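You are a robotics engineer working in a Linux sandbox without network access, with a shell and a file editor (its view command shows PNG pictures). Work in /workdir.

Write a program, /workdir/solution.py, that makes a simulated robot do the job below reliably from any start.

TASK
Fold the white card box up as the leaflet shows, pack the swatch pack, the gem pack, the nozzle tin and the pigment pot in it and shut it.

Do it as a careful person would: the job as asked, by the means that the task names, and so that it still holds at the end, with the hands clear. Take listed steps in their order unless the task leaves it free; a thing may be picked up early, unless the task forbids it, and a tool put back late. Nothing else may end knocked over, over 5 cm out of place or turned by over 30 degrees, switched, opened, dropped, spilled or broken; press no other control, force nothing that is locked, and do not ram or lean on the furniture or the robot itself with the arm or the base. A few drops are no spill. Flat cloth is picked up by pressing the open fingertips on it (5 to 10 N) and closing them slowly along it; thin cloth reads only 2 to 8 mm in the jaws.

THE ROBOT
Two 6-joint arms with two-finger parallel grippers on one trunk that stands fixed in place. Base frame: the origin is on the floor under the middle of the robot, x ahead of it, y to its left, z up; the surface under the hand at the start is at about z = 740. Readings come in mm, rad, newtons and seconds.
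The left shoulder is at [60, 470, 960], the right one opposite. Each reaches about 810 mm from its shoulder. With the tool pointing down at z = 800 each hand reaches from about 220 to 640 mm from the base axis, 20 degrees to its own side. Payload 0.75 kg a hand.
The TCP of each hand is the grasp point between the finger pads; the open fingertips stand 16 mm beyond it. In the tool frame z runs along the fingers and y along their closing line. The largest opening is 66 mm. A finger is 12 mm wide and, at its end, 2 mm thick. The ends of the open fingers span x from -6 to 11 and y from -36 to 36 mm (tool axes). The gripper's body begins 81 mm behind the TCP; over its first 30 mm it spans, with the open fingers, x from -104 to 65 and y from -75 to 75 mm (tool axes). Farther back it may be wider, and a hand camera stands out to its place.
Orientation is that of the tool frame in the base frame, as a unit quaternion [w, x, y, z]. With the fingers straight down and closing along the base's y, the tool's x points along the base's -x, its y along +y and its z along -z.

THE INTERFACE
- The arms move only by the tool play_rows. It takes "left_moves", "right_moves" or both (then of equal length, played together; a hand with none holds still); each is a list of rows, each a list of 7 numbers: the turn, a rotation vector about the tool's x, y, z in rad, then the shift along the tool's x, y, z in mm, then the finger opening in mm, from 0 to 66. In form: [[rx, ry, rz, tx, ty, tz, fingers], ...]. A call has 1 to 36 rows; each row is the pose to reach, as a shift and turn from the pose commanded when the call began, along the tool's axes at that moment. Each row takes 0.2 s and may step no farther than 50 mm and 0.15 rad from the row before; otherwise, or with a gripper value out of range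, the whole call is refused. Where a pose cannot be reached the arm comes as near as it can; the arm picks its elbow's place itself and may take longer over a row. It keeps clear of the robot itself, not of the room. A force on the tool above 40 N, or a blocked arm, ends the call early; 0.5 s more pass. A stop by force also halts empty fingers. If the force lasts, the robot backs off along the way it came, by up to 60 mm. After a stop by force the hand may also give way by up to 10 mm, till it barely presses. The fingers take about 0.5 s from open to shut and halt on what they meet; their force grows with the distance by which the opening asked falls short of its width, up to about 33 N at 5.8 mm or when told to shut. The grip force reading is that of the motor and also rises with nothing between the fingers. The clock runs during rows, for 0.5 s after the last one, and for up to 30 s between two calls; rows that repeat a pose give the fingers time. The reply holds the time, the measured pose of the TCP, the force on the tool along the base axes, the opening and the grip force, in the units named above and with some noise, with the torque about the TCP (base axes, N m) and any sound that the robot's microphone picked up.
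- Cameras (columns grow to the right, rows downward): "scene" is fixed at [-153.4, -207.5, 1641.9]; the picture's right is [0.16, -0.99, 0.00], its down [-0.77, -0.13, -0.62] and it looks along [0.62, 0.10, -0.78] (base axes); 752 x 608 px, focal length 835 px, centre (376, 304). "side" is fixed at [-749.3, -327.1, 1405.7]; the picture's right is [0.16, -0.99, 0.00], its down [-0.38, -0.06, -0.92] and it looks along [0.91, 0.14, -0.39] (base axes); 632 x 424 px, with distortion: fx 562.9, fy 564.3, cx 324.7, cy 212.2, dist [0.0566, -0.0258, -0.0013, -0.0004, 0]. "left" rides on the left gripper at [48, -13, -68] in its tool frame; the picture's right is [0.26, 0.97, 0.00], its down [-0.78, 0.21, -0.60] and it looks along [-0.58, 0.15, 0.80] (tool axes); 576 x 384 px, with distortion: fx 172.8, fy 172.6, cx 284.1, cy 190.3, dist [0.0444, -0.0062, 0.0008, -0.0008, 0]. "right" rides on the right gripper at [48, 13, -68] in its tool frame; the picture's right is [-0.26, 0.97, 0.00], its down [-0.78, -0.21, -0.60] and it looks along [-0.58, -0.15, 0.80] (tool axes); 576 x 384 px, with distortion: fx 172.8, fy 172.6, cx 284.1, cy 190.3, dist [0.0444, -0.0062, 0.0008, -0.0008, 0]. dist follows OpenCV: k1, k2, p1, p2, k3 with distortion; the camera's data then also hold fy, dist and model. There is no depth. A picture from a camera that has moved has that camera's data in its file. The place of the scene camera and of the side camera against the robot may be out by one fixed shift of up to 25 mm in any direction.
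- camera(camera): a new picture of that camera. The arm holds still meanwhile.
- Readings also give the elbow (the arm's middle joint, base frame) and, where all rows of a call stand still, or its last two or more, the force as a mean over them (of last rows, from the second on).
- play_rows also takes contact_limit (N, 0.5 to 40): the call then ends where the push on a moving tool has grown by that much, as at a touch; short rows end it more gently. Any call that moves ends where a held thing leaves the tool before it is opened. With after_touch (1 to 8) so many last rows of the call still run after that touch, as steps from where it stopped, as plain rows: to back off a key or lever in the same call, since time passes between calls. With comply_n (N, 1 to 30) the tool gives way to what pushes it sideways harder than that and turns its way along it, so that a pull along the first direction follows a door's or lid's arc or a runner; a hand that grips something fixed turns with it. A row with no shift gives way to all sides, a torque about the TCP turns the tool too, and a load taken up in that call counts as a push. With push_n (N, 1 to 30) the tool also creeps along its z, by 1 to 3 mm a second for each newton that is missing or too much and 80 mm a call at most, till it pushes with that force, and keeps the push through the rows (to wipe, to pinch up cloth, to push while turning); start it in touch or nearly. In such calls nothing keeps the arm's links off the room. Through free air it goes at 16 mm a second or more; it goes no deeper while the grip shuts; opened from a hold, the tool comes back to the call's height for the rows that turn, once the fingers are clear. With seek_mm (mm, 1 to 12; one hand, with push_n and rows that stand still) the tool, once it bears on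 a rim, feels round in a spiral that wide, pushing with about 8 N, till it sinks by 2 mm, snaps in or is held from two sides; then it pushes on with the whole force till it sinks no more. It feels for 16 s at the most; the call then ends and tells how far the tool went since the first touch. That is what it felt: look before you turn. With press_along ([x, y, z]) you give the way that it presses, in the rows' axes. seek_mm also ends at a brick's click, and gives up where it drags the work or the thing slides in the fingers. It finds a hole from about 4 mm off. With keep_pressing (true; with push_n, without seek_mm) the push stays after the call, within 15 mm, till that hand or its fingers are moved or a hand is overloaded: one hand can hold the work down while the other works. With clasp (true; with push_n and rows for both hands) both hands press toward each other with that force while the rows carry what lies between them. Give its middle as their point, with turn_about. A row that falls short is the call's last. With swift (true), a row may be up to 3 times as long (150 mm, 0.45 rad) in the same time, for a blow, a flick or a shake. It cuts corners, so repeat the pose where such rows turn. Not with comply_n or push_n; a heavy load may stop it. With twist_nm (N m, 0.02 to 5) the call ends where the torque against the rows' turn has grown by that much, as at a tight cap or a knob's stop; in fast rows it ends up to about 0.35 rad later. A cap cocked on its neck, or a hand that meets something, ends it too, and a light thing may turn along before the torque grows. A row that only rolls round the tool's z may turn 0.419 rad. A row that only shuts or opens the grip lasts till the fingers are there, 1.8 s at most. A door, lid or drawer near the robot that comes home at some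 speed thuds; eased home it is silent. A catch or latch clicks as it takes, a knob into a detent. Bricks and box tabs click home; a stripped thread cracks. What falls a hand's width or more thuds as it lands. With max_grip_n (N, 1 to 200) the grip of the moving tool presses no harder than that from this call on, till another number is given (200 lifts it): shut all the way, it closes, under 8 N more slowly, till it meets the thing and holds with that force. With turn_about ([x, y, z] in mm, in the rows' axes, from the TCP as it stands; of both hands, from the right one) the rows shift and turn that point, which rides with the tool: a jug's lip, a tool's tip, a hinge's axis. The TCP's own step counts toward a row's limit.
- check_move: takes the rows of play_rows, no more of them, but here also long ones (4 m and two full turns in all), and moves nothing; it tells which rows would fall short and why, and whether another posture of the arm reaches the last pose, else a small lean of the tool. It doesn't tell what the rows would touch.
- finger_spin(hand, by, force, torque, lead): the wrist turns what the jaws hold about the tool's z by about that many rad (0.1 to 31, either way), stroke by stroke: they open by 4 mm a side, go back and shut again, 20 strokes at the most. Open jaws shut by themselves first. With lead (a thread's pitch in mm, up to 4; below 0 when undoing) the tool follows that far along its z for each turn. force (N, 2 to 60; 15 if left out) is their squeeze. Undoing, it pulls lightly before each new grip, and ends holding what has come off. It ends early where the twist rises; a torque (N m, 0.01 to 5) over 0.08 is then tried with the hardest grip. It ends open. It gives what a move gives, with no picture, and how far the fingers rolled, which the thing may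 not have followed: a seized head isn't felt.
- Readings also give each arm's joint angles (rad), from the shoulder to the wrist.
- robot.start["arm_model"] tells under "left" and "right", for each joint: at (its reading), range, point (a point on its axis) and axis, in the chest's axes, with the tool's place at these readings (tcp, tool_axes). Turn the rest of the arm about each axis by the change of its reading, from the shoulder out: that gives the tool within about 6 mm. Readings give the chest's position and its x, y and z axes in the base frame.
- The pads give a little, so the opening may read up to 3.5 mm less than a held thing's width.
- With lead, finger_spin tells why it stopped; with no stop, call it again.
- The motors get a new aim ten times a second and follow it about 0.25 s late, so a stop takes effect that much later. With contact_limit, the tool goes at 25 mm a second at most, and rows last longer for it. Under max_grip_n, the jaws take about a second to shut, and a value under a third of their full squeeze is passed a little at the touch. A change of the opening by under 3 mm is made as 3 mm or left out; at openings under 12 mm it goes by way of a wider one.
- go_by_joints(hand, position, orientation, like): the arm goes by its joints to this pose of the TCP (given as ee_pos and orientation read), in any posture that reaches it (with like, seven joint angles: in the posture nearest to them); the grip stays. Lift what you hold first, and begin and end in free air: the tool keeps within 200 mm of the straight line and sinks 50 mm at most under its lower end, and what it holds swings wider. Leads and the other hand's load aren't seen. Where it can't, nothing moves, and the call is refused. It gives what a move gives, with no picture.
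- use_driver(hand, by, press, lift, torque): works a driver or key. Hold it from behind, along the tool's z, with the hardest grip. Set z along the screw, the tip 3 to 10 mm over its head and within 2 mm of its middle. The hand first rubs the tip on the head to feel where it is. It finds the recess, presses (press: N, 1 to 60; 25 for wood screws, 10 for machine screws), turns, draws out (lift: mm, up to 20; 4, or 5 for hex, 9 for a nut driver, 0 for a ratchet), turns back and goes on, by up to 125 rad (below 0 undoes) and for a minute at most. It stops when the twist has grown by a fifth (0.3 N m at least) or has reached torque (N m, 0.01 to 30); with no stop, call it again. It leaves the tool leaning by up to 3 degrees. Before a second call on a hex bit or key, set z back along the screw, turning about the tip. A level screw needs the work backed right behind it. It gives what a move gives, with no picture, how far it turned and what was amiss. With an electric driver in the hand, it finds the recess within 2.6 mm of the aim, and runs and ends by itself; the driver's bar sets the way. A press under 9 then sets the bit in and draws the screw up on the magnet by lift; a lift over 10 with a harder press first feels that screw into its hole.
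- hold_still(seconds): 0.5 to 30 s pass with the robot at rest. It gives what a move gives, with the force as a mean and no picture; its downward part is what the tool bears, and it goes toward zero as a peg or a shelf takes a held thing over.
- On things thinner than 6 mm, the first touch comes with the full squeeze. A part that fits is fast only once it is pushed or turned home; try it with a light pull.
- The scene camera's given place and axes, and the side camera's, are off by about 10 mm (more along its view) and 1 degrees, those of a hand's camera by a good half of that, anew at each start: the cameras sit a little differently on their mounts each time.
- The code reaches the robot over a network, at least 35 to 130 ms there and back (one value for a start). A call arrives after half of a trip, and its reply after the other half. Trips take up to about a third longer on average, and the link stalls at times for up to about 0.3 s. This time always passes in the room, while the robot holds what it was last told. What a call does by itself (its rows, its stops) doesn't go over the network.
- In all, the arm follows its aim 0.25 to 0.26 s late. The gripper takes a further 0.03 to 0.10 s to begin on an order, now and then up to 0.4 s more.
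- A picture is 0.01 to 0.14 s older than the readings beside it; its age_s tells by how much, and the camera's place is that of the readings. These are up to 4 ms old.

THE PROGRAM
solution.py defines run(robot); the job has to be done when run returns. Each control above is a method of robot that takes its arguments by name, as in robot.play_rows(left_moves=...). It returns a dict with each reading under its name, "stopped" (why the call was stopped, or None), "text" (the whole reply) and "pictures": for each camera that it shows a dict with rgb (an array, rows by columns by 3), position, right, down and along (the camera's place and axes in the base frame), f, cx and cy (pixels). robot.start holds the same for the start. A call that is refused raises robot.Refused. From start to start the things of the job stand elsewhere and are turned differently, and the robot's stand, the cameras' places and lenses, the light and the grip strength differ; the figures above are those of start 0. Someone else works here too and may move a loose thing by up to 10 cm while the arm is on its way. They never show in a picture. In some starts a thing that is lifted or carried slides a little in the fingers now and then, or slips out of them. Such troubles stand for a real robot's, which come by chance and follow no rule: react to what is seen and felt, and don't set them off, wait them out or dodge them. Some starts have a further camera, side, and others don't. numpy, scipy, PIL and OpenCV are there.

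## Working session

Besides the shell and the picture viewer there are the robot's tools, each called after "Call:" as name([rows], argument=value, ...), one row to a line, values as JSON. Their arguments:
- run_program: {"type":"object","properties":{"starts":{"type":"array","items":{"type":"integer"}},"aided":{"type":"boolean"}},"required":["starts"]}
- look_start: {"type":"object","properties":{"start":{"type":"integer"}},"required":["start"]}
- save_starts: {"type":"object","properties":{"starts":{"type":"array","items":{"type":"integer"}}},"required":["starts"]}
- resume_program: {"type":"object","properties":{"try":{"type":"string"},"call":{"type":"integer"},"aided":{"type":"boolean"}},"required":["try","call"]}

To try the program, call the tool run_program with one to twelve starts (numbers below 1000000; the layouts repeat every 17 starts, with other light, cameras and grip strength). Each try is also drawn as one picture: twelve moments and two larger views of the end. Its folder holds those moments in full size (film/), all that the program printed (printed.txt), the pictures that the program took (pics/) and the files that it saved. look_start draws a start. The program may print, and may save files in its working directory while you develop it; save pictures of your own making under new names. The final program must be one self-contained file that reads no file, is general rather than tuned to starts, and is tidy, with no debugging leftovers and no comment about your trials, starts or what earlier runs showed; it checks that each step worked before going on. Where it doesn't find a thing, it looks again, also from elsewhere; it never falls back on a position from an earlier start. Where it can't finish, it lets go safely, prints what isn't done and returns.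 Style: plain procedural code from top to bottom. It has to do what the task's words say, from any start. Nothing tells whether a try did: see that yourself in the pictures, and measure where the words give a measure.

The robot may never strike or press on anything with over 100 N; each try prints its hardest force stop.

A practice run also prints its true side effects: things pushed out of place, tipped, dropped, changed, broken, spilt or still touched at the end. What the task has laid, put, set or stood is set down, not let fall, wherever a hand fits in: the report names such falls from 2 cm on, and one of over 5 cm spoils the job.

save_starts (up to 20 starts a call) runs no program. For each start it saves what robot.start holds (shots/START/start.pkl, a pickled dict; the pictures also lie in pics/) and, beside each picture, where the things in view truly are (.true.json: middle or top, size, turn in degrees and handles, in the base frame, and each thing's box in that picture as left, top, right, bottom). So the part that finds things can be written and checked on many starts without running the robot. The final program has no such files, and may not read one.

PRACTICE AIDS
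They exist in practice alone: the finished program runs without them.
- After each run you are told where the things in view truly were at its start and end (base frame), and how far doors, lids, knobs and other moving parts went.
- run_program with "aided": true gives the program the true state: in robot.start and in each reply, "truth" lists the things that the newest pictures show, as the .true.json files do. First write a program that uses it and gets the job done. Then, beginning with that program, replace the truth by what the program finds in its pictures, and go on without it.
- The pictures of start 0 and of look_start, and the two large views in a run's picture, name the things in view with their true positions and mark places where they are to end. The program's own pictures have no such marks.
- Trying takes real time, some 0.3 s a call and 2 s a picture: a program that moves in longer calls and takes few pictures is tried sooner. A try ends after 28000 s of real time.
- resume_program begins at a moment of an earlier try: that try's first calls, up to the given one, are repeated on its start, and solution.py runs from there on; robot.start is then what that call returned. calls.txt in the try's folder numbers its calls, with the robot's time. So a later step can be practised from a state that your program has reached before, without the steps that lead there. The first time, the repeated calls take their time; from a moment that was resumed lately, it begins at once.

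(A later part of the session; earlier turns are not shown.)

```bash
cd /workdir && cat src/plan.py src/dev.py src/expc.py src/exp8.py mk.sh
```

```text
# ---------------------------------------------------------------- choosing postures that fit

BODY = np.array([[[-24, -76, -96], [26, 76, -71]], [[-138, -25, -133], [15, 25, -93]], [[20, -29, -88], [64, 29, -54]], [[-28, -28, -232], [28, 28, -96]]], float)
PARK = np.array([0.1, 0.0, 1.6, 0.0, 1.4, 0.1])
PLATFORM_X, PLATFORM_Z = 186.0, 862.0


def block_dots(lo, hi, step=30):
    axes = [np.linspace(a, b, int(np.ceil((b - a) / step)) + 1) for a, b in zip(lo, hi)]
    P = np.stack(np.meshgrid(*axes), -1).reshape(-1, 3)
    return P[((P == lo) | (P == hi)).sum(1) >= 2]


BODY_DOTS = np.concatenate([block_dots(lo, hi) for lo, hi in BODY])
FINGER_DOTS = np.array([[x0 + (x1 - x0) * f, 2 + 26 * f, 16 - 70 * f] for x0, x1 in ((-1.4, -26), (8.5, 26)) for f in (0.25, 0.5, 0.75, 1)])


def carry(T, P):
    """Points P of the frames T (..., 4, 4) in the base frame."""
    return P @ np.swapaxes(T[..., :3, :3], -1, -2) + T[..., None, :3, 3]


def hand_dots(T, width):
    fingers = FINGER_DOTS + np.multiply.outer(np.broadcast_to(width, T.shape[:-2]), [[0, 0.5, 0]])
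    return np.concatenate([carry(T, BODY_DOTS), carry(T, fingers), carry(T, fingers * [1, -1, 1])], -2)


def gaps(T, width, dots):
    """For each tool pose, how near the points come to the hand's body and to its fingers."""
    if dots.shape[-2] == 0:
        return np.full((2,) + T.shape[:-2], 99.0)
    x, y, z = np.moveaxis((dots - T[..., None, :3, 3]).astype(np.float32) @ T[..., :3, :3].astype(np.float32), -1, 0)
    y = np.abs(y)
    body = np.min([np.maximum(np.maximum(np.abs(x - (a[0] + b[0]) / 2) - (b[0] - a[0]) / 2, y - b[1]),
                              np.abs(z - (a[2] + b[2]) / 2) - (b[2] - a[2]) / 2).min(-1) for a, b in BODY.tolist()], 0)
    y, up = y - np.asarray(width, np.float32)[..., None] / 2, np.minimum(16 - z, 68)
    finger = np.max([z - 16, -72 - z, 0.08 * up - y, 0.93 * (y - 2 - 0.39 * up), 0.95 * (x - 8.5 - 0.26 * up), 0.95 * (-1.4 - 0.36 * up - x)], 0)
    return np.array([body, finger.min(-1)])


def reach(h, T):
    """Joint angles for many tool poses, and for each how many mm it has to spare."""
    s = SIDE[h]
    w = T[..., :3, 3] - HAND * T[..., :3, 2] - shoulder(h)
    far = np.linalg.norm(w, axis=-1)
    e = np.arccos(np.clip((far ** 2 - UPPER ** 2 - FORE ** 2) / (2 * UPPER * FORE), -1, 1))
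    a = np.arccos(w[..., 2] / far) - np.arctan2(FORE * np.sin(e), UPPER + FORE * np.cos(e))
    yaw = np.arctan2(w[..., 1], w[..., 0])
    F = Rot.from_euler('ZY', np.stack([yaw, a + e], -1).reshape(-1, 2)).as_matrix().reshape(w.shape + (3,))
    M = np.swapaxes(F, -1, -2) @ T[..., :3, :3]
    q = np.stack([s * yaw, a - BEND, e + BEND, s * np.arctan2(M[..., 1, 2], M[..., 0, 2]), np.arccos(np.clip(M[..., 2, 2], -1, 1)),
                  s * np.arctan2(M[..., 2, 1], -M[..., 2, 0])], -1) - S.arm[h].off
    room = np.min([597 - far, 200 * (Q_HI[1] - 0.01 - q[..., 1]), 150 * (q[..., 4] - 0.2),
                   150 * np.minimum(Q_HI - q, q - Q_LO)[..., 2:].min(-1)], 0)
    return q, room


def forearm_dots(h, T):
    """Points along the forearm, from the wrist back, for tool poses T."""
    wrist = T[..., :3, 3] - HAND * T[..., :3, 2]
    w = wrist - shoulder(h)
    half = np.linalg.norm(w, axis=-1, keepdims=True) / 2
    elbow = shoulder(h) + w / 2 + unit(UP - unit(w) * unit(w)[..., 2:]) * np.sqrt(np.maximum(303 ** 2 - half ** 2, 0))
    return wrist[..., None, :] + (elbow - wrist)[..., None, :] * np.linspace(0, 0.6, 6)[:, None]


def arm_gaps(h, T, width, others, widths):
    """How much room is left between one arm at each of the poses T and the other arm at each of its poses."""
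    own, far = hand_dots(T, width), forearm_dots(OTHER[h], others)
    hands = gaps(others[:, None], widths[:, None], own).min(0) - 10
    return np.min([hands, gaps(others[:, None], widths[:, None], forearm_dots(h, T))[0] - 58, gaps(T, width, far[:, None])[0] - 58], 0)


def room_dots():
    """Points on the things that no hand may touch."""
    return np.concatenate([np.zeros((0, 3))] + list(S.around.values()))


def leeway(h, T, width, dots, touched=None):
    """The least margins (reach, table, platform, things) of paths T (count, steps, 4, 4); the fingers may meet `touched`."""
    q, room = reach(h, T)
    margins = np.full((len(T), 4), -99.0)
    margins[:, 0] = room.min(1) - 500 * (np.abs(np.diff(q, axis=1, prepend=q[:, :1])).max((1, 2)) > 2)
    ok = margins[:, 0] > 0
    T, width = T[ok], np.broadcast_to(width, T.shape[:2])[ok]
    P = hand_dots(T, width)
    margins[ok, 1] = P[..., :len(BODY_DOTS), 2].min((1, 2), initial=999) - S.B[2, 3] - 7
    margins[ok, 2] = np.maximum(P[..., 0] - PLATFORM_X, P[..., 2] - PLATFORM_Z).min((1, 2), initial=99)
    near = np.full(len(T), 99.0)
    for k in range(T.shape[1] if len(T) else 0):
        body, finger = gaps(T[:, k], width[:, k], dots[k] if isinstance(dots, list) else dots)
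        near = np.min([near, body - 4, 2 * finger], 0)
        if touched is not None:
            near = np.minimum(near, gaps(T[:, k], width[:, k], touched[k])[0] - 2)
    margins[ok, 3] = near
    return margins


def strain(margins):
    """A cost that grows as margins run out."""
    return np.where(margins > 0, np.exp(-np.maximum(margins, 0) / 10), 50 - margins).sum(-1)


def stance(tilt, lean, flip):
    """Fingers down and closing along x, then tilted along y and leaned toward +x (degrees)."""
    return ry(np.radians(lean)) @ rx(np.radians(tilt)) @ np.array([[0, flip, 0], [flip, 0, 0], [0, 0, -1.0]])


def on_tip(R, point, across=0.0, down=-UP):
    """The tool pose with the lower corner of a fingertip (`across` along the tool's y) at a point."""
    corner = TIP + [5 * np.clip(8 * (down @ R[:, 0]), -1, 1), across, 0]
    return pose(R, np.asarray(point, float) - R @ corner)


def option(h, poses, widths, cost=0.0, **more):
    return SimpleNamespace(hand=h, T=np.array(poses), width=np.broadcast_to(widths, len(poses)).astype(float), cost=cost, **more)


def ranked(options, dots, touched=None):
    """The options that fit, the roomiest first."""
    for h in SIDE:
        own = [o for o in options if o.hand == h]
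        if own:
            margins = leeway(h, np.array([o.T for o in own]), np.array([o.width for o in own]), dots, touched)
            for o, m in zip(own, margins):
                o.margins, o.score = m, o.cost + strain(m)
    return sorted([o for o in options if o.score < 50], key=lambda o: o.score)


def best(options, dots, touched, what):
    found = ranked(options, dots, touched)
    if not found:
        raise Trouble('no posture fits to ' + what)
    return found[0]


def holds(panel, spots, near):
    """Ways to press the fingertips on a panel that lies on the table."""
    F, out = frames(S.B, S.ang)[panel], []
    for h in SIDE:
        home = F[:3, :3].T @ (shoulder(h) - F[:3, 3])
        for way in np.arctan2(home[1], home[0]) + np.radians([-75, -50, -25, 0, 25, 50, 75]):
            for tilt in (8, 18, 28, 38):
                for flip in (1, -1):
                    R = rz(way + np.pi / 2) @ stance(tilt, 0, flip)
                    for r, w in spots:
                        T = F @ on_tip(R, [r, w, CARD / 2])
                        for width in (60, 26):
                            cost = np.linalg.norm((T[:3, 3] - near)[:2]) / 250 + 0.25 * (width < 60) + tilt / 150
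                            out.append(option(h, [shift([0, 0, 70]) @ T, T], width, cost))
    return out


def best_pair(workers, holders, what, extra=0):
    """The best way to work with one hand while the other holds."""
    pick, least = None, 50
    for w in workers[:40]:
        others = [o for o in holders if o.hand != w.hand and o.score + w.score < least][:600]
        if others:
            gap = arm_gaps(w.hand, w.T, w.width, np.array([o.T[-1] for o in others]), np.array([o.width[-1] for o in others])).min(1)
            total = w.score + np.array([o.score for o in others]) + 1.5 * strain(gap[:, None]) + 3 * np.exp(-gap / 20) * (extra > 0)
            if total.min() < least:
                pick, least = (w, others[total.argmin()], gap[total.argmin()]), total.min()
    if pick is None:
        raise Trouble('no two postures fit to ' + what)
    S.talk and print('  pair', what, pick[0].hand, pick[0].tag, pick[0].margins, 'hold', apply(inv(S.B) @ pick[1].T[-1], TIP), inv(S.B)[:3, :3] @ pick[1].T[-1][:3, 2], pick[1].width[0], pick[1].margins, 'gap %.0f' % pick[2])
    return pick[:2]


def travel(h, T, width=None):
    """Swing a hand through free air to a pose or to joint angles, by the lowest way that clears everything."""
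    a, other = S.arm[h], OTHER[h]
    if a.adrift:
        anchor(h, a.aim)
    goal = reach(h, T)[0] if T.ndim == 2 else T
    width = a.grip if width is None else width
    dots = np.concatenate([raised_dots(), room_dots()])

    def over(q, rise):
        T = fk(h, q + a.off)
        inward = unit((shoulder(h) - T[:3, 3]) * [1, 1, 0])
        return next((q for q, room in (reach(h, shift(rise * UP + d * inward) @ T) for d in (0, 20, 40, 70, 100)) if room > 0), PARK)
    ways = [[goal]] + [[over(a.aim, z), over(goal, z), goal] for z in (50, 110)] + [[over(a.aim, 110), PARK, over(goal, 110), goal]]
    scores = []
    for way in ways:
        stops = [a.aim] + way
        path = np.array([fk(h, p + (q - p) * f + a.off) for p, q in zip(stops, stops[1:]) for f in np.linspace(0, 1, 3 + int(8 * np.abs(q - p).max()))])
        P = hand_dots(path, width)
        gap = np.min([gaps(path, np.full(len(path), width), dots).min(0), P[..., 2].min(1) - S.B[2, 3] - 25,
                      arm_gaps(h, path, np.full(len(path), width), aimed(other)[None], np.array([S.arm[other].grip]))[0] + 10,
                      np.maximum(P[..., 0] - PLATFORM_X, P[..., 2] - PLATFORM_Z).min(1) + 10], 0)
        scores.append(min(gap.min() - min(gap[0], gap[-1], 22) + 4, 0))
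        if scores[-1] == 0:
            break
    swing({h: ways[int(np.argmax(scores))]}, {h: width})

import pickle, os, time
np.set_printoptions(precision=1, suppress=True, linewidth=200)
LOG=[]; S.talk=0
class Spy:
    def __init__(s,robot,n=0): s.r=robot; s.start=robot.start; s.Refused=robot.Refused; s.n=n; s.truth={}; s.see(robot.start)
    def see(s,r):
        for t in r.get('truth') or []: s.truth[t['name'].replace('white card box ','')]=t
    def __getattr__(s,k):
        def f(**kw):
            s.n+=1
            r=getattr(s.r,k)(**kw)
            for a in r:
                if not any(w in a for w in ('left','right','chest','clock','stopped','text','pictures','truth','taken')): print('   ##',s.n,a,r[a])
            if r.get('stopped') and 'held thing' not in r['stopped']: print('   ##',s.n,r['stopped'][:70])
            if k=='camera':
                s.see(r)
            LOG.append(dict(n=s.n,call=k,kw=kw if k=='camera' else None,r={a:b for a,b in r.items() if a not in('pictures','text')},arm={h:dict(vars(a)) for h,a in S.arm.items()},B=getattr(S,'B',None),ang=dict(getattr(S,'ang',{}))))
            return r
        return f
def mark(name):
    pickle.dump((S.robot.n,{k:v for k,v in vars(S).items() if k not in('robot','talk')}),open('state_%s.pkl'%name,'wb'))
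    print('== mark',name,'call',S.robot.n,'t',S.reading['clock'])
def restore(robot,path):
    n,d=pickle.load(open(path,'rb')); vars(S).update(d); S.robot=Spy(robot,n); S.carrying=False
    for a in S.arm.values(): vars(a).setdefault('adrift',False)
SHORT={'right side':'S+','left side':'S-','right front ear':'F+','left front ear':'F-','right back ear':'B+','left back ear':'B-','front wall':'fw','wall top':'top','inner wall':'in','back wall':'bw','lid':'lid','right lid wing':'W+','left lid wing':'W-','lid flap':'flap'}
def peek(tag='',cams=('scene',)):
    S.robot.truth={}
    for c in cams: S.robot.camera(camera=c)
    t=S.robot.truth; b=t.get('white card box')
    print('[%d] %s:'%(S.robot.n,tag),b and (b['centre'],b['yaw'],b['tilt']),' '.join('%s=%d'%(s,t[k]['now']) for k,s in SHORT.items() if k in t))
def fmt(v,d=0): return ','.join('%.*f'%(d,x) for x in v)
def tell(h,tag=''):
    Bi=inv(S.B); a=apply(Bi@where(h),TIP); print(' ',tag,h[0],fmt(a),'miss',fmt(a-apply(Bi@aimed(h),TIP),1),'F',fmt(Bi[:3,:3]@S.reading[h+'_wrist_force']),'w%.0f'%S.reading[h+'_grip_width'])
def true_box():
    b=S.robot.truth['white card box']; return np.array([*b['centre'][:2],np.radians(b['yaw']-90),740.])
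def harness(robot,body,state=None):
    if state: restore(robot,state)
    else: begin(Spy(robot))
    try: body()
    except Exception:
        import traceback; print(traceback.format_exc()[-900:])
    pickle.dump(LOG,open('log.pkl','wb'))
def ang(cam,*names):
    S.robot.truth={}; S.robot.camera(camera=cam); t=S.robot.truth; b=t.get('white card box')
    return ' '.join('%s=%.1f'%(s,t[k]['now']) for k,s in SHORT.items() if k in t and s in names)+(' box %d %d %d %d'%(*b['centre'],b['yaw']) if b else '')
def about(p,axis,a):
    R=turn(unit(axis)*np.radians(a)); return pose(R,np.array(p,float)-R@np.array(p,float))
def rebox(true0=(451,-26,-268)):
    peek('rebox',('scene',)); S.B=box_pose(S.places[0]+(true_box()-[true0[0],true0[1],np.radians(true0[2]),740]))
def observe(tag=''):
    S.robot.truth={}
    for c in ('scene','left','right'): S.robot.camera(camera=c)
    t=S.robot.truth
    for k in PANELS:
        if k in t: S.ang[k]=t[k]['now']
    b=true_box(); S.B=box_pose(S.place0+b-S.true0)
    print('[%d] %s t=%.0f:'%(S.robot.n,tag,S.reading['clock']),b[:3]*[1,1,57.3],' '.join('%s=%d'%(s,t[k]['now']) for k,s in SHORT.items() if k in t))
def truth_start():
    S.ang={k:0.0 for k in PANELS}; S.true0=np.array([451,-26,np.radians(-268),740.]); S.place0=S.places[0].copy()
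    S.around={k:np.array([[x,y,z] for x in (-25,0,25) for y in (-25,0,25) for z in (0,10)])+c for k,c in dict(a=[340,253,750],b=[545,210,750],c=[527,305,750],d=[620,288,750]).items()}
def calib():
    S.places=[true_box()]; S.B=box_pose(S.places[0]); S.views=[]; S.mounts={}
    for h in SIDE:
        S.mounts[h]=fit_mount(h,[prepare(dict(S.robot.start['pictures'][h]),h)]); S.arm[h].mount=MOUNT[h]@dpose(S.mounts[h][0])
    park=np.array([0.1,0.0,1.6,0,1.4,0.1])
    for h in SIDE: anchor(h,park)
    for h in SIDE:
        s=SIDE[h]; pics=[]
        for k,(u,v,z,fwd,lat,roll) in enumerate([(60,60,170,.2,0,0),(60,40,110,.7,.5,1.2),(20,60,110,.1,.5,-1.2),(20,20,110,.7,-.5,-1.0),(40,60,110,0,-.5,1.4),(0,0,130,.5,0,0)]):
            p=apply(S.B,[-s*u,v,z]); d=unit((p-shoulder(h))*[1,1,0])
            q=joints_for(h,hand_pose(p,-UP+d*fwd+s*np.cross(UP,d)*lat,rz(s*roll)@-d))
            swing({h:q},{h:[66,66,30,66,30,66][k]}); e=(S.arm[h].q-S.arm[h].aim)*1000
            pic=take(h); pics.append(pic); C,H,n=see_flat(pic,S.B)
            if n>60: S.views.append(SimpleNamespace(hand=h,q=pic['q'][h],C=C,H=H,place=0))
        S.mounts[h]=fit_mount(h,pics)
        swing({h:park})
    print(calibrate()); print(S.places[0]*[1,1,57.3,1],true_box()*[1,1,57.3,1])
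    mark('cal')
def bp(p,along,xh,local=TIP): return S.B@hand_pose(p,along,np.array(xh,float),np.array(local,float))
def body():
    pl=(0,-15,15)
    for k in range(2):
        if S.ang['left lid wing']<86: lay_over('left lid wing',162,pl); observe()
    nip_up('lid flap',(0,-20,20),3); observe(); mark('wings')
    h=raise_lid(); lift_off(OTHER[h]); S.ang['lid']=0; observe(); mark('raised')
    S.talk=1; shut_lid(); observe()
def run(robot): harness(robot,body,'/workdir/runs/047_start8/state_W+.pkl')
#!/bin/bash
cd /workdir; cat src/kin.py src/ctl.py src/vis.py $(ls src/box.py src/plan.py src/task.py 2>/dev/null) src/dev.py src/expc.py $1 > solution.py; python3 -m py_compile solution.py
```

```bash
cd /workdir && cat src/task.py
```

```text
# ---------------------------------------------------------------- folding

TILTS = (-40, -30, -20, -10, 0, 10, 20, 30, 40)


def arrive(o, hover=8.0):
    """Come down from the first pose of an option to just over its second, and correct the sag there."""
    travel(o.hand, o.T[0], o.width[0])
    move(o.hand, shift([0, 0, hover]) @ o.T[1], 12)
    e=lambda: fmt(apply(where(o.hand),TIP)-apply(aimed(o.hand),TIP),1); p=e(); n=S.robot.n; settle(o.hand); 0 and print('   settle',p,S.robot.n-n,e())


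def press(o, force):
    arrive(o)
    move(o.hand, shift([0, 0, -1]) @ o.T[1], 2.5)
    lean(o.hand, [0, 0, -force])


def lift_off(h, rise=70.0):
    if S.arm[h].push.any():
        lean(h, [0, 0, 0])
    move(h, [shift([0, 0, 6]) @ aimed(h)], 3)
    move(h, [shift([0, 0, rise - 6]) @ aimed(h)], 16)


def park(h):
    if np.abs(S.arm[h].aim - PARK).max() > 0.01:
        travel(h, PARK)


def crease(name, angle, spots):
    """Start a fold of a flat panel: one finger pins the card by the crease, the other nips the edge, and the hand rolls."""
    F, length, options = crease_frame(name), PANELS[name].length, []
    wide, steps = min(length + 13, 66), np.linspace(0, angle, 4)
    for tilt in TILTS:
        for flip in (1, -1):
            for w in spots:
                start = on_tip(stance(tilt, 3, flip), [length + 5 - wide, w, CARD / 2], -flip * wide / 2)
                poses = [F @ shift([0, 0, 70]) @ start] + [F @ pitch(a) @ start for a in steps]
                options += [option(h, poses, wide, abs(tilt) / 100 + abs(w) / 300, tag=(tilt, flip, w)) for h in SIDE]
    o = best(options, np.concatenate([raised_dots(), room_dots()]), None, 'crease the ' + name)
    h = o.hand
    print('  crease', name, h, o.tag, o.margins)
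    park(OTHER[h])
    press(o, 18)
    set_grip(h, 0, 11)
    move(h, [shift([0, 0, -1]) @ T for T in o.T[2:]], 3)
    print('   width', S.reading[h + '_grip_width'])
    lean(h, [0, 0, -6])
    set_grip(h, 66)
    lift_off(h)
    S.ang[name] = 0.45 * angle


def work_held(name, options, angles, panel, spots, what):
    """Choose how one hand folds a panel through the angles while the other holds, and put the holding hand down."""
    dots = [np.concatenate([raised_dots(a, without=name), room_dots()]) for a in angles]
    swept = [raised_dots(a) for a in angles]
    workers = ranked(options, dots, swept)
    near = frames(S.B, S.ang)[name[0]][:3, 3]
    holders = ranked(holds(panel, spots, near), np.unique(np.concatenate(swept + [room_dots()]).round(), axis=0))
    worker, holder = best_pair(workers, holders, what)
    park(worker.hand)
    press(holder, 15)
    arrive(worker, 3)
    return worker


BASE_SPOTS = [(r, w) for r in (-35, -10, 15, 35) for w in (-44, -22, 0, 22, 44)]


def fold_up(name, top, panel, spots, places, ease=None, hold=5):
    """Push a creased panel over to the angle `top` with the pad of the outer finger and hold it there to set the fold."""
    F, length, now = crease_frame(name), PANELS[name].length, S.ang[name]
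    steps = np.linspace(now, top, int((top - now) / 16) + 2)

    def tip(a):
        c, s = np.cos(np.radians(a)), np.sin(np.radians(a))
        return (length * c - 4, max(length * s - 12, 2)) if a < 72 else ((length - 11) * c + 1.5 * s, (length - 11) * s - 1.5 * c)
    x, z = tip(now)
    path = [(x + 12, z + 70), (x + 12, z)] + [tip(a) for a in steps]
    widths = np.interp(np.r_[now, now, steps], [20, 40, 70], [66, 60, 30])
    options = [o for slant in (3, 15) for o in sweeps(F, [(x, z, slant, wide, 1) for (x, z), wide in zip(path, widths)], places)]
    o = work_held([name], options, [{name: a} for a in np.r_[now, now, steps]], panel, spots, 'fold the ' + name)
    h, force = o.hand, 0.0
    move(h, o.T[1:], 4, o.width[1:])
    own = apply(inv(o.T[-1]) @ F, [path[-1][0], o.tag[2], path[-1][1]])
    for _ in range(5):
        x, _, z = apply(inv(F) @ where(h), own)
        short = top - np.degrees(np.arctan2(z, x) % (2 * np.pi) + 1.5 / np.hypot(x, z))
        tell(h,'short %.1f force %.1f '%(short,force)+ang(h,SHORT[name],'F+','F-')[:-21])
        if short < 2 or force > (22 if top > 120 else 2):
            break
        force += min(0.8 * short, 8 if top > 120 else 3)
        lean(h, force * (F @ pitch(top))[:3, 2])
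    note(S.robot.hold_still(seconds=hold))
    tell(h,ang(h,SHORT[name],'F+','F-'))
    lean(h, [0, 0, 0])
    back = [k for k in range(len(steps) + 1, 1, -1) if steps[k - 2] > 0.58 * top - 25] + [1] * (now > 50)
    move(h, o.T[back[:-1] if ease else back], 8, o.width[back[:-1] if ease else back])
    if ease:
        x, z = tip(ease)
        move(h, [F @ shift([x + d, o.tag[2], z - 8]) @ shift(-apply(inv(F) @ o.T[-1], own)) @ inv(F) @ o.T[-1] for d in (26, 15)], 4, 30)
    S.ang[name] = ease or 0.58 * top
    lift_off(h)
    return h


def fold_ear(name, top=164):
    """Swing an ear in with the pad of one finger, low down so that the side wall stays upright."""
    wall, F = PANELS[name].parent, crease_frame(name)
    out, inward = F[:3, 0], unit(F[:3, 2] * [1, 1, 0])
    G = pose(np.array([-inward, np.cross(UP, -inward), UP]).T, apply(F, [0, -27 * np.sign(F[2, 1]), 0]) + 7 * UP)
    sense = np.sign(out @ G[:3, 1])
    steps = np.r_[S.ang[name], S.ang[name], np.linspace(S.ang[name], top, 9)]
    a = np.radians(steps)
    clear = np.r_[22, 22, 3 + 5 * np.abs(np.sin(a[2:]))]
    ahead, inside = 42 * np.cos(a) + clear * np.sin(a), 42 * np.sin(a) - clear * np.cos(a)
    rise = np.r_[70, np.zeros(len(steps) - 1)]
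    away = np.interp(steps, [90, 160], [0, -12])
    options = [option(h, [G @ shift([-n, sense * r, z]) @ pose(stance(-sense * tilt, slant + more, flip), [0, 0, 0]) @ shift(-TIP - [0, flip * 23, 0])
                          for r, n, z, more in zip(ahead, inside, rise, away)], 46, abs(tilt - 25) / 40 + abs(slant - 5) / 30, tag=(tilt, slant, flip))
               for h in SIDE for tilt in (15, 20, 25, 30, 35) for slant in (0, 5, 10) for flip in (1, -1)]
    o = work_held([name, wall], options, [{name: a} for a in steps], 'base', BASE_SPOTS, 'fold the ' + name)
    h = o.hand
    move(h, o.T[1:], 5)
    S.robot.hold_still(seconds=3)
    move(h, o.T[[9, 8, 7, 6, 5]], 8)
    S.ang[name] = 85
    lift_off(h)
    return h


def sweeps(F, rows, places, tilts=TILTS):
    """Ways to take a fingertip along rows of (x, z, slant, opening, finger: 1 outer, -1 inner) in the frame of a crease."""
    return [option(h, [F @ on_tip(stance(tilt, slant, flip), [x, w, z], finger * flip * wide / 2) for x, z, slant, wide, finger in rows],
                   [r[3] for r in rows], abs(tilt) / 60 + abs(w) / 150, tag=(tilt, flip, w))
            for h in SIDE for tilt in tilts for flip in (1, -1) for w in places]


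FRONT = ('front wall', 'wall top', 'inner wall')


def fold_front():
    F, now = crease_frame('front wall'), tuple(S.ang[n] for n in FRONT)
    shapes = [now, now, now, (7, 2, 16), (15, 5, 19), (26, 9, 22), (38, 12, 24), (55, 12, 24), (75, 12, 24), (90, 12, 24)]
    edges = [apply(inv(F) @ frames(S.B, {**S.ang, **dict(zip(FRONT, a))})['inner wall'], [50.6, 0, 0])[[0, 2]] for a in shapes]
    tips = [(edges[0][0] + 10, 70), (edges[0][0] + 10, 1.5)] + [(x - 4, max(z - 13, 1.5)) for x, z in edges[2:7]] + [(36, 72), (16, 72), (-4, 72)]
    options = sweeps(F, [(x, z, 12 if k < 7 else 5, 66 if k < 7 else 50, 1) for k, (x, z) in enumerate(tips)], (-10, 0, 10))
    o = work_held(list(FRONT), options, [dict(zip(FRONT, a)) for a in shapes], 'base', BASE_SPOTS, 'raise the front wall')
    h = o.hand
    move(h, o.T[1:], 4, o.width[1:]); tell(h,ang(h,'S+','S-','F+','F-','fw','top','in')[:-21])
    S.robot.hold_still(seconds=3)
    move(h, [o.T[7], shift(F[:3, :3] @ [35, 0, 0]) @ o.T[7]], 10, 66)
    lift_off(h, 50)
    observe()
    mark('front1')
    return h


def drag(goal, panel='base'):
    """Slide the box to a pose (x, y, heading) with the fingertips pressed on it."""
    now = np.array([S.B[0, 3], S.B[1, 3], np.arctan2(S.B[1, 0], S.B[0, 0])])
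    steps = [box_pose(np.r_[now + (goal - now) * f, S.B[2, 3]]) @ inv(S.B) for f in np.linspace(0, 1, 5)]
    options = [o for o in holds(panel, [(0, 0), (30, 0), (-30, 0), (0, 40), (0, -40)], S.B[:3, 3]) if o.width[0] > 50]
    for o in options:
        o.T, o.width = np.array([o.T[0]] + [D @ o.T[1] for D in steps]), np.full(6, 66.0)
    own = raised_dots()
    o = best(options, [np.concatenate([apply(D, own), room_dots()]) for D in steps[:1] + steps], None, 'slide the box')
    park(OTHER[o.hand])
    press(o, 5)
    start = apply(where(o.hand), TIP) - apply(aimed(o.hand), TIP)
    move(o.hand, [shift([0, 0, -1]) @ T for T in o.T[2:]], 6)
    lag = start - apply(where(o.hand), TIP) + apply(aimed(o.hand), TIP)
    move(o.hand, shift(lag * [1, 1, 0]) @ aimed(o.hand), 4)
    tell(o.hand)
    S.B = steps[-1] @ S.B
    lift_off(o.hand)


ROLL = [(85, 130, 25, 30), (85, 70, 25, 30), (30, 80, 32, 60), (-5, 81, 36, 60), (-24, 75, 36, 48), (-28, 64, 24, 42), (-29, 54, 14, 40),
        (-30, 42, 8, 38), (-26, 30, 4, 32), (-18, 20, 0, 23), (-11, 14, 0, 14)]


def lock_front():
    F = crease_frame('front wall')
    walls = np.concatenate([raised_dots(without=FRONT + ('right front ear', 'left front ear')), room_dots()])
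    pinches = ranked(sweeps(F, [r + (-1,) for r in ROLL], (-35, -20, 20, 35), (-30, -20, -10, 10, 20, 30)), walls)
    presses = []
    for w in (-62, -48, 48, 62):
        for way in range(0, 360, 20):
            for tilt in (10, 20, 30, 40):
                for roll in (0, 90, 180, 270):
                    R = rz(np.radians(way)) @ stance(tilt, 0, 1) @ rz(np.radians(roll))
                    if abs(R[0, 0]) > 0.75 and (roll % 180 or R[0, 0] * R[2, 0] > 0):
                        T = S.B @ on_tip(R, [70.5, w, 58.5])
                        presses += [option(h, [shift([0, 0, 40]) @ T, T], 0, tilt / 60, tag=(w, way, tilt, roll)) for h in SIDE]
    presses = ranked(presses, room_dots())
    ends = [option(p.hand, p.T[-1:], 10, score=p.score, tag=p.tag, margins=p.margins, whole=p) for p in pinches]
    pinch, push = best_pair(ends, presses, 'lock the front wall', 25)
    pinch = pinch.whole
    holders = ranked(holds('base', BASE_SPOTS, F[:3, 3]), raised_dots({'front wall': 85, 'wall top': 15, 'inner wall': 80}))
    holder = best_pair([pinch], holders, 'roll the front wall')[1]
    h, g = pinch.hand, push.hand
    def t(n): tell(g,n+' '+ang(h,'S+','S-','fw','top','in').split(' box')[0]+' w%.1f f%.1f'%(S.reading[h+'_grip_width'],S.reading[h+'_finger_force']))
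    park(h)
    press(holder, 15)
    travel(h, pinch.T[0], 30)
    move(h, pinch.T[1], 15)
    settle(h)
    move(h, pinch.T[2:5], 4, pinch.width[2:5])
    S.arm[h].push = np.array([0, 0, -4.0])
    move(h, pinch.T[5:], 4, pinch.width[5:]); t('rolled')
    set_grip(h, 0)
    S.robot.hold_still(seconds=3); t('pinched')
    lean(h, [0, 0, -12])
    lean(h, [0, 0, -5]); t('leaned')
    S.ang.update({'front wall': 90, 'wall top': 58, 'inner wall': 121})
    lift_off(g)
    arrive(push, 8); mark('over')
    move(g, shift([0, 0, -1]) @ push.T[1], 2.5)
    for f,p in ((20,10),(28,6),(28,3)):
        lean(g, [0, 0, -f]); set_grip(h,0,p); S.robot.hold_still(seconds=2); t('%d %d'%(f,p))
    lift_off(g); t('off')
    lean(h, [0, 0, 0])
    set_grip(h, 20); t('20')


def pinned(F, tag, pin, roll, width):
    """The tool pose with the inner fingertip on the card, `pin` mm inside of a crease, and the hand rolled inward."""
    tilt, flip, w = tag
    return F @ on_tip(stance(tilt, -roll, flip), [-pin, w, CARD / 2 - 1], -flip * width / 2)


def pin_down(name, rows, places):
    """Choose a posture for rows of (pin, roll, opening) at a crease and press the inner fingertip down."""
    F, options = crease_frame(name), []
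    for tag in [(tilt, flip, w) for tilt in TILTS for flip in (1, -1) for w in places]:
        poses = [shift(UP) @ pinned(F, tag, *row) for row in rows]
        options += [option(h, [shift(55 * UP) @ poses[0]] + poses, [rows[0][2]] + [r[2] for r in rows], abs(tag[0]) / 100 + abs(tag[2]) / 300, tag=tag) for h in SIDE]
    moving = [n for n, p in PANELS.items() if name in (n, p.parent)]
    o = best(options, np.concatenate([raised_dots(without=moving), room_dots()]), None, 'fold the ' + name)
    print('  pin', name, o.hand, o.tag, o.margins)
    park(OTHER[o.hand])
    press(o, 17)
    return o.hand, lambda *row: pinned(F, o.tag, *row)


def nip_up(name, places, passes):
    """Raise a panel with one hand: one fingertip pins the crease, the other finger nips the edge, and the hand rolls."""
    length = PANELS[name].length
    wide = min(length + 10, 66)
    h, at = pin_down(name, [(5, -3, wide), (3, 24, length), (3, 46, length - 12)], places)
    def t(n): tell(h,n+' '+ang(h,SHORT[name]))
    for k in range(passes):
        move(h, at(3, -3 * (k == 0), length * np.cos(np.radians(S.ang[name]))), 4, 0, max_grip_n=11)
        move(h, aimed(h))
        width = S.reading[h + '_grip_width']
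        move(h, [at(3, roll, max(width - 2, 10)) for roll in (15, 30, 46)], 5)
        S.robot.hold_still(seconds=2); t('rolled %.1f'%width)
        S.ang[name] = 0.55 * (S.ang[name] + 49)
        S.arm[h].push = np.array([0, 0, -9.0])
        move(h, [at(3, 30, (width + wide) / 2), at(3, 15, wide), at(3, 0, wide)], 7, [(width + wide) / 2, wide, wide])
        S.arm[h].push = np.array([0, 0, -17.0 * (k + 1 < passes)])
    lift_off(h, 55)


def lay_over(name, top, places):
    """Pin the card well inside of a raised panel and close the jaws, which lays the panel over toward the angle `top`."""
    length, now = PANELS[name].length, np.radians(S.ang[name])
    pin = min(60 - length * np.cos(now), length + 5)
    roll = np.interp(top, [90, 130], [6, 26 + 9 * (pin < 40)])
    r = np.radians(roll)
    a = min(np.radians(top), np.pi / 2 + r + np.arcsin(min(pin * np.cos(r) / length, 1)))
    end = (1.5 + pin * np.sin(a) - 1.5 * np.cos(a)) / np.sin(a - r)
    rows = [(pin, 0, 66), (pin, roll / 2, 59), (pin, roll, 47), (pin, roll, (47 + end) / 2), (pin, roll, end)]
    h, at = pin_down(name, rows, places)
    move(h, [at(*row) for row in rows[1:]], 3, [row[2] - 1.5 for row in rows[1:]], max_grip_n=200 if top > 100 else 7)
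    S.robot.hold_still(seconds=3); tell(h,'over pin %.0f w%.1f to %.0f '%(pin,end,np.degrees(a))+ang(h,SHORT[name]))
    lean(h, [0, 0, -6])
    move(h, [at(*row) for row in rows[-2::-1]], 5, [row[2] for row in rows[-2::-1]])
    S.ang[name] = 0.58 * np.degrees(a)
    lift_off(h, 55)


def lid_shape(total):
    back = min(0.62 * total, 90)
    return {'back wall': back, 'lid': total - back}


def raise_lid():
    """Take the lid by a wing and lift it, so that it stays well off the table."""
    totals = [0, 0, 12, 25, 40, 55, 67, 78]
    shapes = [lid_shape(t) for t in totals]
    options = []
    for side, s in (('right', 1), ('left', -1)):
        wing = side + ' lid wing'
        for along in (-15, 0):
            for flip in (1, -1):
                for h in SIDE:
                    spots = [apply(frames(S.B, {**S.ang, **a})[wing], [24, s * along, 0]) for a in shapes]
                    turns = [S.B[:3, :3] @ ry(np.radians(max(0.3 * t, t - 48))) @ rz(s * np.pi / 2) @ stance(0, -3, flip) for t in totals]
                    poses = [pose(R, p - R @ TIP) for R, p in zip(turns, spots)]
                    options.append(option(h, [shift(60 * UP) @ poses[0]] + poses[1:], [30, 30] + [3] * 6, tag=(side, along, flip)))
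    o = work_held(['base', 'right lid wing', 'left lid wing'], options, shapes, 'base', BASE_SPOTS, 'raise the lid')
    h = o.hand
    move(h, o.T[1], 3)
    set_grip(h, 0)
    tell(h, 'pinch '+ang(h,'W+','W-','bw','lid','flap'))
    move(h, o.T[2:], 8)
    S.robot.hold_still(seconds=3)
    tell(h, 'up '+ang('scene','W+','W-','bw','lid','flap'))
    move(h, o.T[[6, 5, 4]], 10)
    set_grip(h, 30)
    move(h, o.T[4] @ shift([0, 0, -60]), 12)
    S.ang.update({'back wall': 22, 'lid': 0})
    return h


def astride(slope, bend, on_lid, on_flap):
    """Pose and opening that put one fingertip on the lid and the other on its flap (box frame), so far from their corner."""
    F = frames(np.eye(4), {**S.ang, 'back wall': 90, 'lid': 90 - slope, 'lid flap': bend})
    a, b = apply(F['lid'], [PANELS['lid'].length - on_lid, 0, -1.5]), apply(F['lid flap'], [on_flap, 0, -1.5])
    tilt, width = max(np.arctan2(a[2] - b[2], b[0] - a[0]), 0.22), np.linalg.norm(b - a)
    return b - width / 2 * ry(tilt)[:, 0], np.degrees(tilt), width


def shut_lid():
    """One hand pushes the lid over and then backs the box; the other holds the front wall, then tucks the flap in and presses the lid home."""
    now, rest = S.ang['back wall'] + S.ang['lid'], S.ang['lid flap']
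    path = [(now, 170, 34), (now, 170, 34), (now, 125, 34), (55, 120, 6), (75, 110, 0), (95, 75, 0), (115, 55, 0), (130, 55, 0), (143, 55, 0)]
    shapes = [lid_shape(t) if t > now else {} for t, _, _ in path]
    spots = [apply(frames(S.B, {**S.ang, **a})['lid'], [r, 0, -1.5 - gap]) for a, (_, r, gap) in zip(shapes, path)]
    spots[0] = spots[0] + 100 * UP
    spots += list(apply(S.B, [(-70, 0, 95), (-98, 0, 68), (-92, 0, 43), (-81.6, 0, 43)]))
    shapes += shapes[-1:] * 4
    options = []
    for h in SIDE:
        for tilt in (45, 55):
            for flip in (1, -1):
                turns = [S.B[:3, :3] @ ry(-np.radians(tilt if k < 5 else 55)) @ rz(np.pi / 2) @ stance(0, 0, flip) for k in range(len(spots))]
                options.append(option(h, [pose(R, p - R @ TIP) for R, p in zip(turns, spots)], [0] * 10 + [25, 50, 50], tag=(tilt, flip)))
    pushers = ranked(options, [np.concatenate([raised_dots(a, without=('lid', 'lid flap', 'back wall')), room_dots()]) for a in shapes], [raised_dots(a) for a in shapes])
    holders = []
    for h in SIDE:
        for way in (-20, 0, 20):
            for flip in (1, -1):
                T = S.B @ on_tip(rz(np.radians(way)) @ stance(0, 40, flip), [74, 0, 56.5])
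                holders.append(option(h, [shift(50 * UP) @ T, T], 0, abs(way) / 40, tag=(way, flip)))
    push, hold = best_pair(pushers, ranked(holders, room_dots()), 'shut the lid')
    h, g = push.hand, hold.hand
    rows = [astride(*r) for r in ((44, rest, 18, 36), (32, rest, 18, 36), (31, 90, 18, 36), (28, 108, 18, 35), (19, 108, 18, 34), (13.5, 106, 18, 27))]
    rear = [apply(frames(np.eye(4), {**S.ang, 'back wall': 90, 'lid': 90 - slope})['lid'], [125, 0, -1.5]) for slope in (13, 12, 5, -0.5)]
    rows += [(p + w / 2 * np.array([np.cos(np.radians(t)), 0, -np.sin(np.radians(t))]), t, w) for p, t, w in zip(rear, (30, 13, 13, 13), (36, 24, 8, 4))]
    tucks = []
    for flip in (1, -1):
        for tilt in (-15, 0, 15):
            poses = [S.B @ pose(stance(tilt, t, flip), p - stance(tilt, t, flip) @ TIP) for p, t, _ in rows]
            tucks.append(option(g, [poses[0] @ shift([0, 0, -40])] + poses, [r[2] for r in rows[:1] + rows], abs(tilt) / 20, tag=(tilt, flip)))
    tuck = best_pair(ranked(tucks, room_dots()), [option(h, push.T[8:9], 0, score=0, margins=0)], 'tuck the flap')[0]
    park(h)
    press(hold, 18)
    travel(h, push.T[0], 0)
    def t(n): tell(h, n+' '+ang('scene','W-','bw','lid','flap')); tell(g)
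    move(h, push.T[1:6], 10)
    move(h, push.T[6:9], 6); t('over'); mark('pushed')
    S.arm[g].push = np.zeros(3)
    move(g, [shift(8 * UP) @ hold.T[1], S.B @ shift([45, 0, 25]) @ inv(S.B) @ hold.T[1], S.B @ shift([45, 0, 0]) @ inv(S.B) @ tuck.T[0], tuck.T[0]], 14, [0, 0, 50, tuck.width[0]])
    settle(g)
    move(g, tuck.T[1:3], 4, tuck.width[1:3]); t('taken')
    move(h, push.T[9:12], 10, push.width[9:12])
    move(h, push.T[12], 3); t('backed'); S.robot.camera(camera=g); mark('backed')
    for k,f in ((3,3),(4,5),(5,5),(6,5),(7,2),(8,0),(9,0),(10,0)):
        S.arm[h].push, S.arm[g].push = f * S.B[:3, 0], -f * S.B[:3, 0]
        play({h: [S.arm[h].aim]})
        move(g, tuck.T[k], 3, tuck.width[k])
        if k in (4,5,6,8,10): t(str(k)); S.robot.camera(camera=g)
    lean(g, [0, 0, -8])
    S.robot.hold_still(seconds=4); t('pressed')
    move(h, push.T[[11, 10]], 10)
    lift_off(g, 90); t('off')
```

```bash
cd /workdir && cat viz/data.py viz/show.py viz/mont.py viz/fake.py viz/top.py; ls runs | tr '\n' ' '
```

```text
import pickle,glob,json,cv2,numpy as np,re
def pictures(run):
    """(pic, log entry) of every camera call of a run"""
    run=sorted(glob.glob('/workdir/runs/'+run+'*'))[-1]
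    L=[e for e in pickle.load(open(run+'/log.pkl','rb')) if e['call']=='camera']
    fs=sorted(glob.glob(run+'/pics/*.png'),key=lambda f:int(re.search(r'(\d+)_\w+.png',f)[1]))[-len(L):]
    for e,f in zip(L,fs):
        assert f.endswith(e['kw']['camera']+'.png'),(f,e['kw'])
        yield f,e
import sys,glob,cv2; sys.path.insert(0,'/workdir/viz')
from mont import mont
run=sorted(glob.glob('/workdir/runs/*'+sys.argv[1]+'*'))[-1] if sys.argv[1]!='last' else sorted(glob.glob('/workdir/runs/*'))[-1]
cols=int(sys.argv[2]); w=int(sys.argv[3]); ims=[]
for a in sys.argv[4:]:
    a,_,crop=a.partition('@'); fs=sorted(glob.glob(run+'/pics/*'+a.split(':')[0]+'*.png'))
    if ':' in a: fs=eval('fs[%s]'%a.split(':',1)[1]); fs=[fs] if isinstance(fs,str) else fs
    for f in fs:
        im=cv2.imread(f)
        if crop: x0,y0,x1,y1=map(int,crop.split(',')); im=im[y0:y1,x0:x1]
        im=(255*(im/255.)**0.8).astype('uint8'); s=w/im.shape[1]; im=cv2.resize(im,None,fx=s,fy=s,interpolation=cv2.INTER_CUBIC if s>1 else cv2.INTER_AREA)
        cv2.putText(im,f.split('/')[-1][:-4],(4,16),0,.55,(0,0,255),2); ims.append(im)
cv2.imwrite('/workdir/viz/a.png',mont(ims,cols,w,min(i.shape[0] for i in ims)))
import pickle, numpy as np, cv2, sys
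def mont(ims, cols, w, h):
    rows=(len(ims)+cols-1)//cols
    M=np.zeros((rows*h,cols*w,3),np.uint8)
    for i,im in enumerate(ims):
        s=min(w/im.shape[1],h/im.shape[0])
        r=cv2.resize(im,None,fx=s,fy=s,interpolation=cv2.INTER_AREA if s<1 else cv2.INTER_CUBIC)[:h,:w]
        M[(i//cols)*h:(i//cols)*h+r.shape[0],(i%cols)*w:(i%cols)*w+r.shape[1]]=r
    return M
if __name__=='__main__':
    for k,rg in enumerate([range(1,7),range(7,13),range(13,17)]):
        ims=[]
        for s in rg:
            d=pickle.load(open(f'shots/{s}/start.pkl','rb'))
            im=d['pictures']['scene']['rgb'][...,::-1].copy()
            cv2.putText(im,str(s),(10,30),0,1,(0,0,255),2)
            ims.append(im)
        cv2.imwrite(f'viz/scene{k}.png',mont(ims,3,660,534))
# offline dry run of solution.py with an ideal robot (no physics): checks planning only
import sys,pickle,numpy as np,time
src=open('/workdir/solution.py').read(); exec(src)
class Fake:
    Refused=Exception
    def __init__(s): s.start={}; s.t=0
    def rep(s,**k):
        r={'stopped':None,'clock':s.t}
        for h,a in S.arm.items():
            r[h+'_joint angles']=np.insert(a.aim,2,0); r[h+'_ee_pos']=fk(h,a.aim)[:3,3]; r[h+'_grip_width']=a.grip; r[h+'_wrist_force']=np.zeros(3); r[h+'_finger_force']=0
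        return r
    def play_rows(s,**k): s.t+=.6+.2*max(len(v) for n,v in k.items() if 'moves' in n); return s.rep()
    def __getattr__(s,k): return s.rep
def observe(tag=''): print('t',S.reading['clock'])
def peek(*a): pass
def ang(*a): return ""
def tell(*a): pass
def mark(n): pass
S.talk=1; import os; os.chdir('/tmp'); run(Fake())
import sys,pickle,json,glob
exec(open('/workdir/solution.py').read()); sys.path.insert(0,'/workdir/viz')
from mont import mont
def truths(n):
    T={}
    for f in glob.glob('/workdir/shots/%d/pics/*.true.json'%n):
        for v in json.load(open(f)).values():
            if isinstance(v,list):
                for t in v: T[t['name']]=t
    return T
X0,X1,Y0,Y1,K=0,950,-750,650,0.4
def px(p): p=np.asarray(p,float); return np.stack([(Y1-p[...,1])*K,(X1-p[...,0])*K],-1).round().astype(np.int32)
def top(n):
    st=pickle.load(open('/workdir/shots/%d/start.pkl'%n,'rb'))
    xs,ys=np.meshgrid(np.arange(X1,X0,-1/K),np.arange(Y1,Y0,-1/K),indexing='ij'); P=np.stack([xs,ys,740+0*xs],-1)
    out=np.zeros(P.shape,np.uint8)
    for c in ('side','scene'):
        if c in st['pictures']:
            p=st['pictures'][c]; uv=project(p,given_pose(p),P).astype(np.float32); im=cv2.remap(p['rgb'][...,::-1],uv[...,0],uv[...,1],1)
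            m=(im.max(2)>90)|(out.max(2)==0); out[m]=im[m]
    T=truths(n)
    for k,t in T.items():
        if k.startswith('white card box'):
            if k=='white card box':
                B=box_pose([*t['centre'][:2],np.radians(t['yaw']-90),740])
                for nme,F in frames(B,{k:0 for k in PANELS}).items(): cv2.polylines(out,[px(apply(F,PANELS[nme].rim))],True,(255,0,0),1)
        else:
            a,b=t['size'][:2]; R=rz(np.radians(t.get('yaw',0))); cv2.polylines(out,[px(np.array([[a,b,0],[a,-b,0],[-a,-b,0],[-a,b,0]])/2@R.T+t['centre'])],True,(0,0,255),1)
    for x in (200,400,600): cv2.line(out,px([x,20]),px([x,-20]),(0,255,0))
    cv2.line(out,px([0,0]),px([900,0]),(0,255,0)); cv2.putText(out,str(n),(5,20),0,.7,(0,255,255),2)
    return out
if __name__=='__main__':
    cv2.imwrite('/workdir/viz/a.png',mont([top(int(n)) for n in sys.argv[1:]],4 if len(sys.argv)>7 else 3,*((448,304) if len(sys.argv)>7 else (560,380))))
002_start1 004_start8 005_start0 005_start2 006_start13 006_start30 006_start8 007_start13 008_start13 009_start13 010_start8 011_start8 012_start8 013_start8 014_start8 015_start8 016_start8 017_start8 018_start8 019_start8 020_start8 021_start8 022_start8 023_start8 024_start8 025_start8 026_start8 027_start8 028_start8 029_start8 030_start8 031_start8 032_start8 033_start8 034_start8 035_start8 036_start8 037_start8 038_start8 039_start8 040_start8 041_start8 042_start8 043_start8 044_start8 045_start8 046_start8 047_start8 048_start8 049_start8 050_start8 051_start8 
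```

```bash
cd /workdir && python3 viz/show.py 032_start8 2 800 242_left 243_right 336_left 337_right; ls runs/032_start8/pics | wc -l; ls runs/033_start8/pics | wc -l;  ls runs/051_start8/pics | wc -l
```

```text
46
38
70
```

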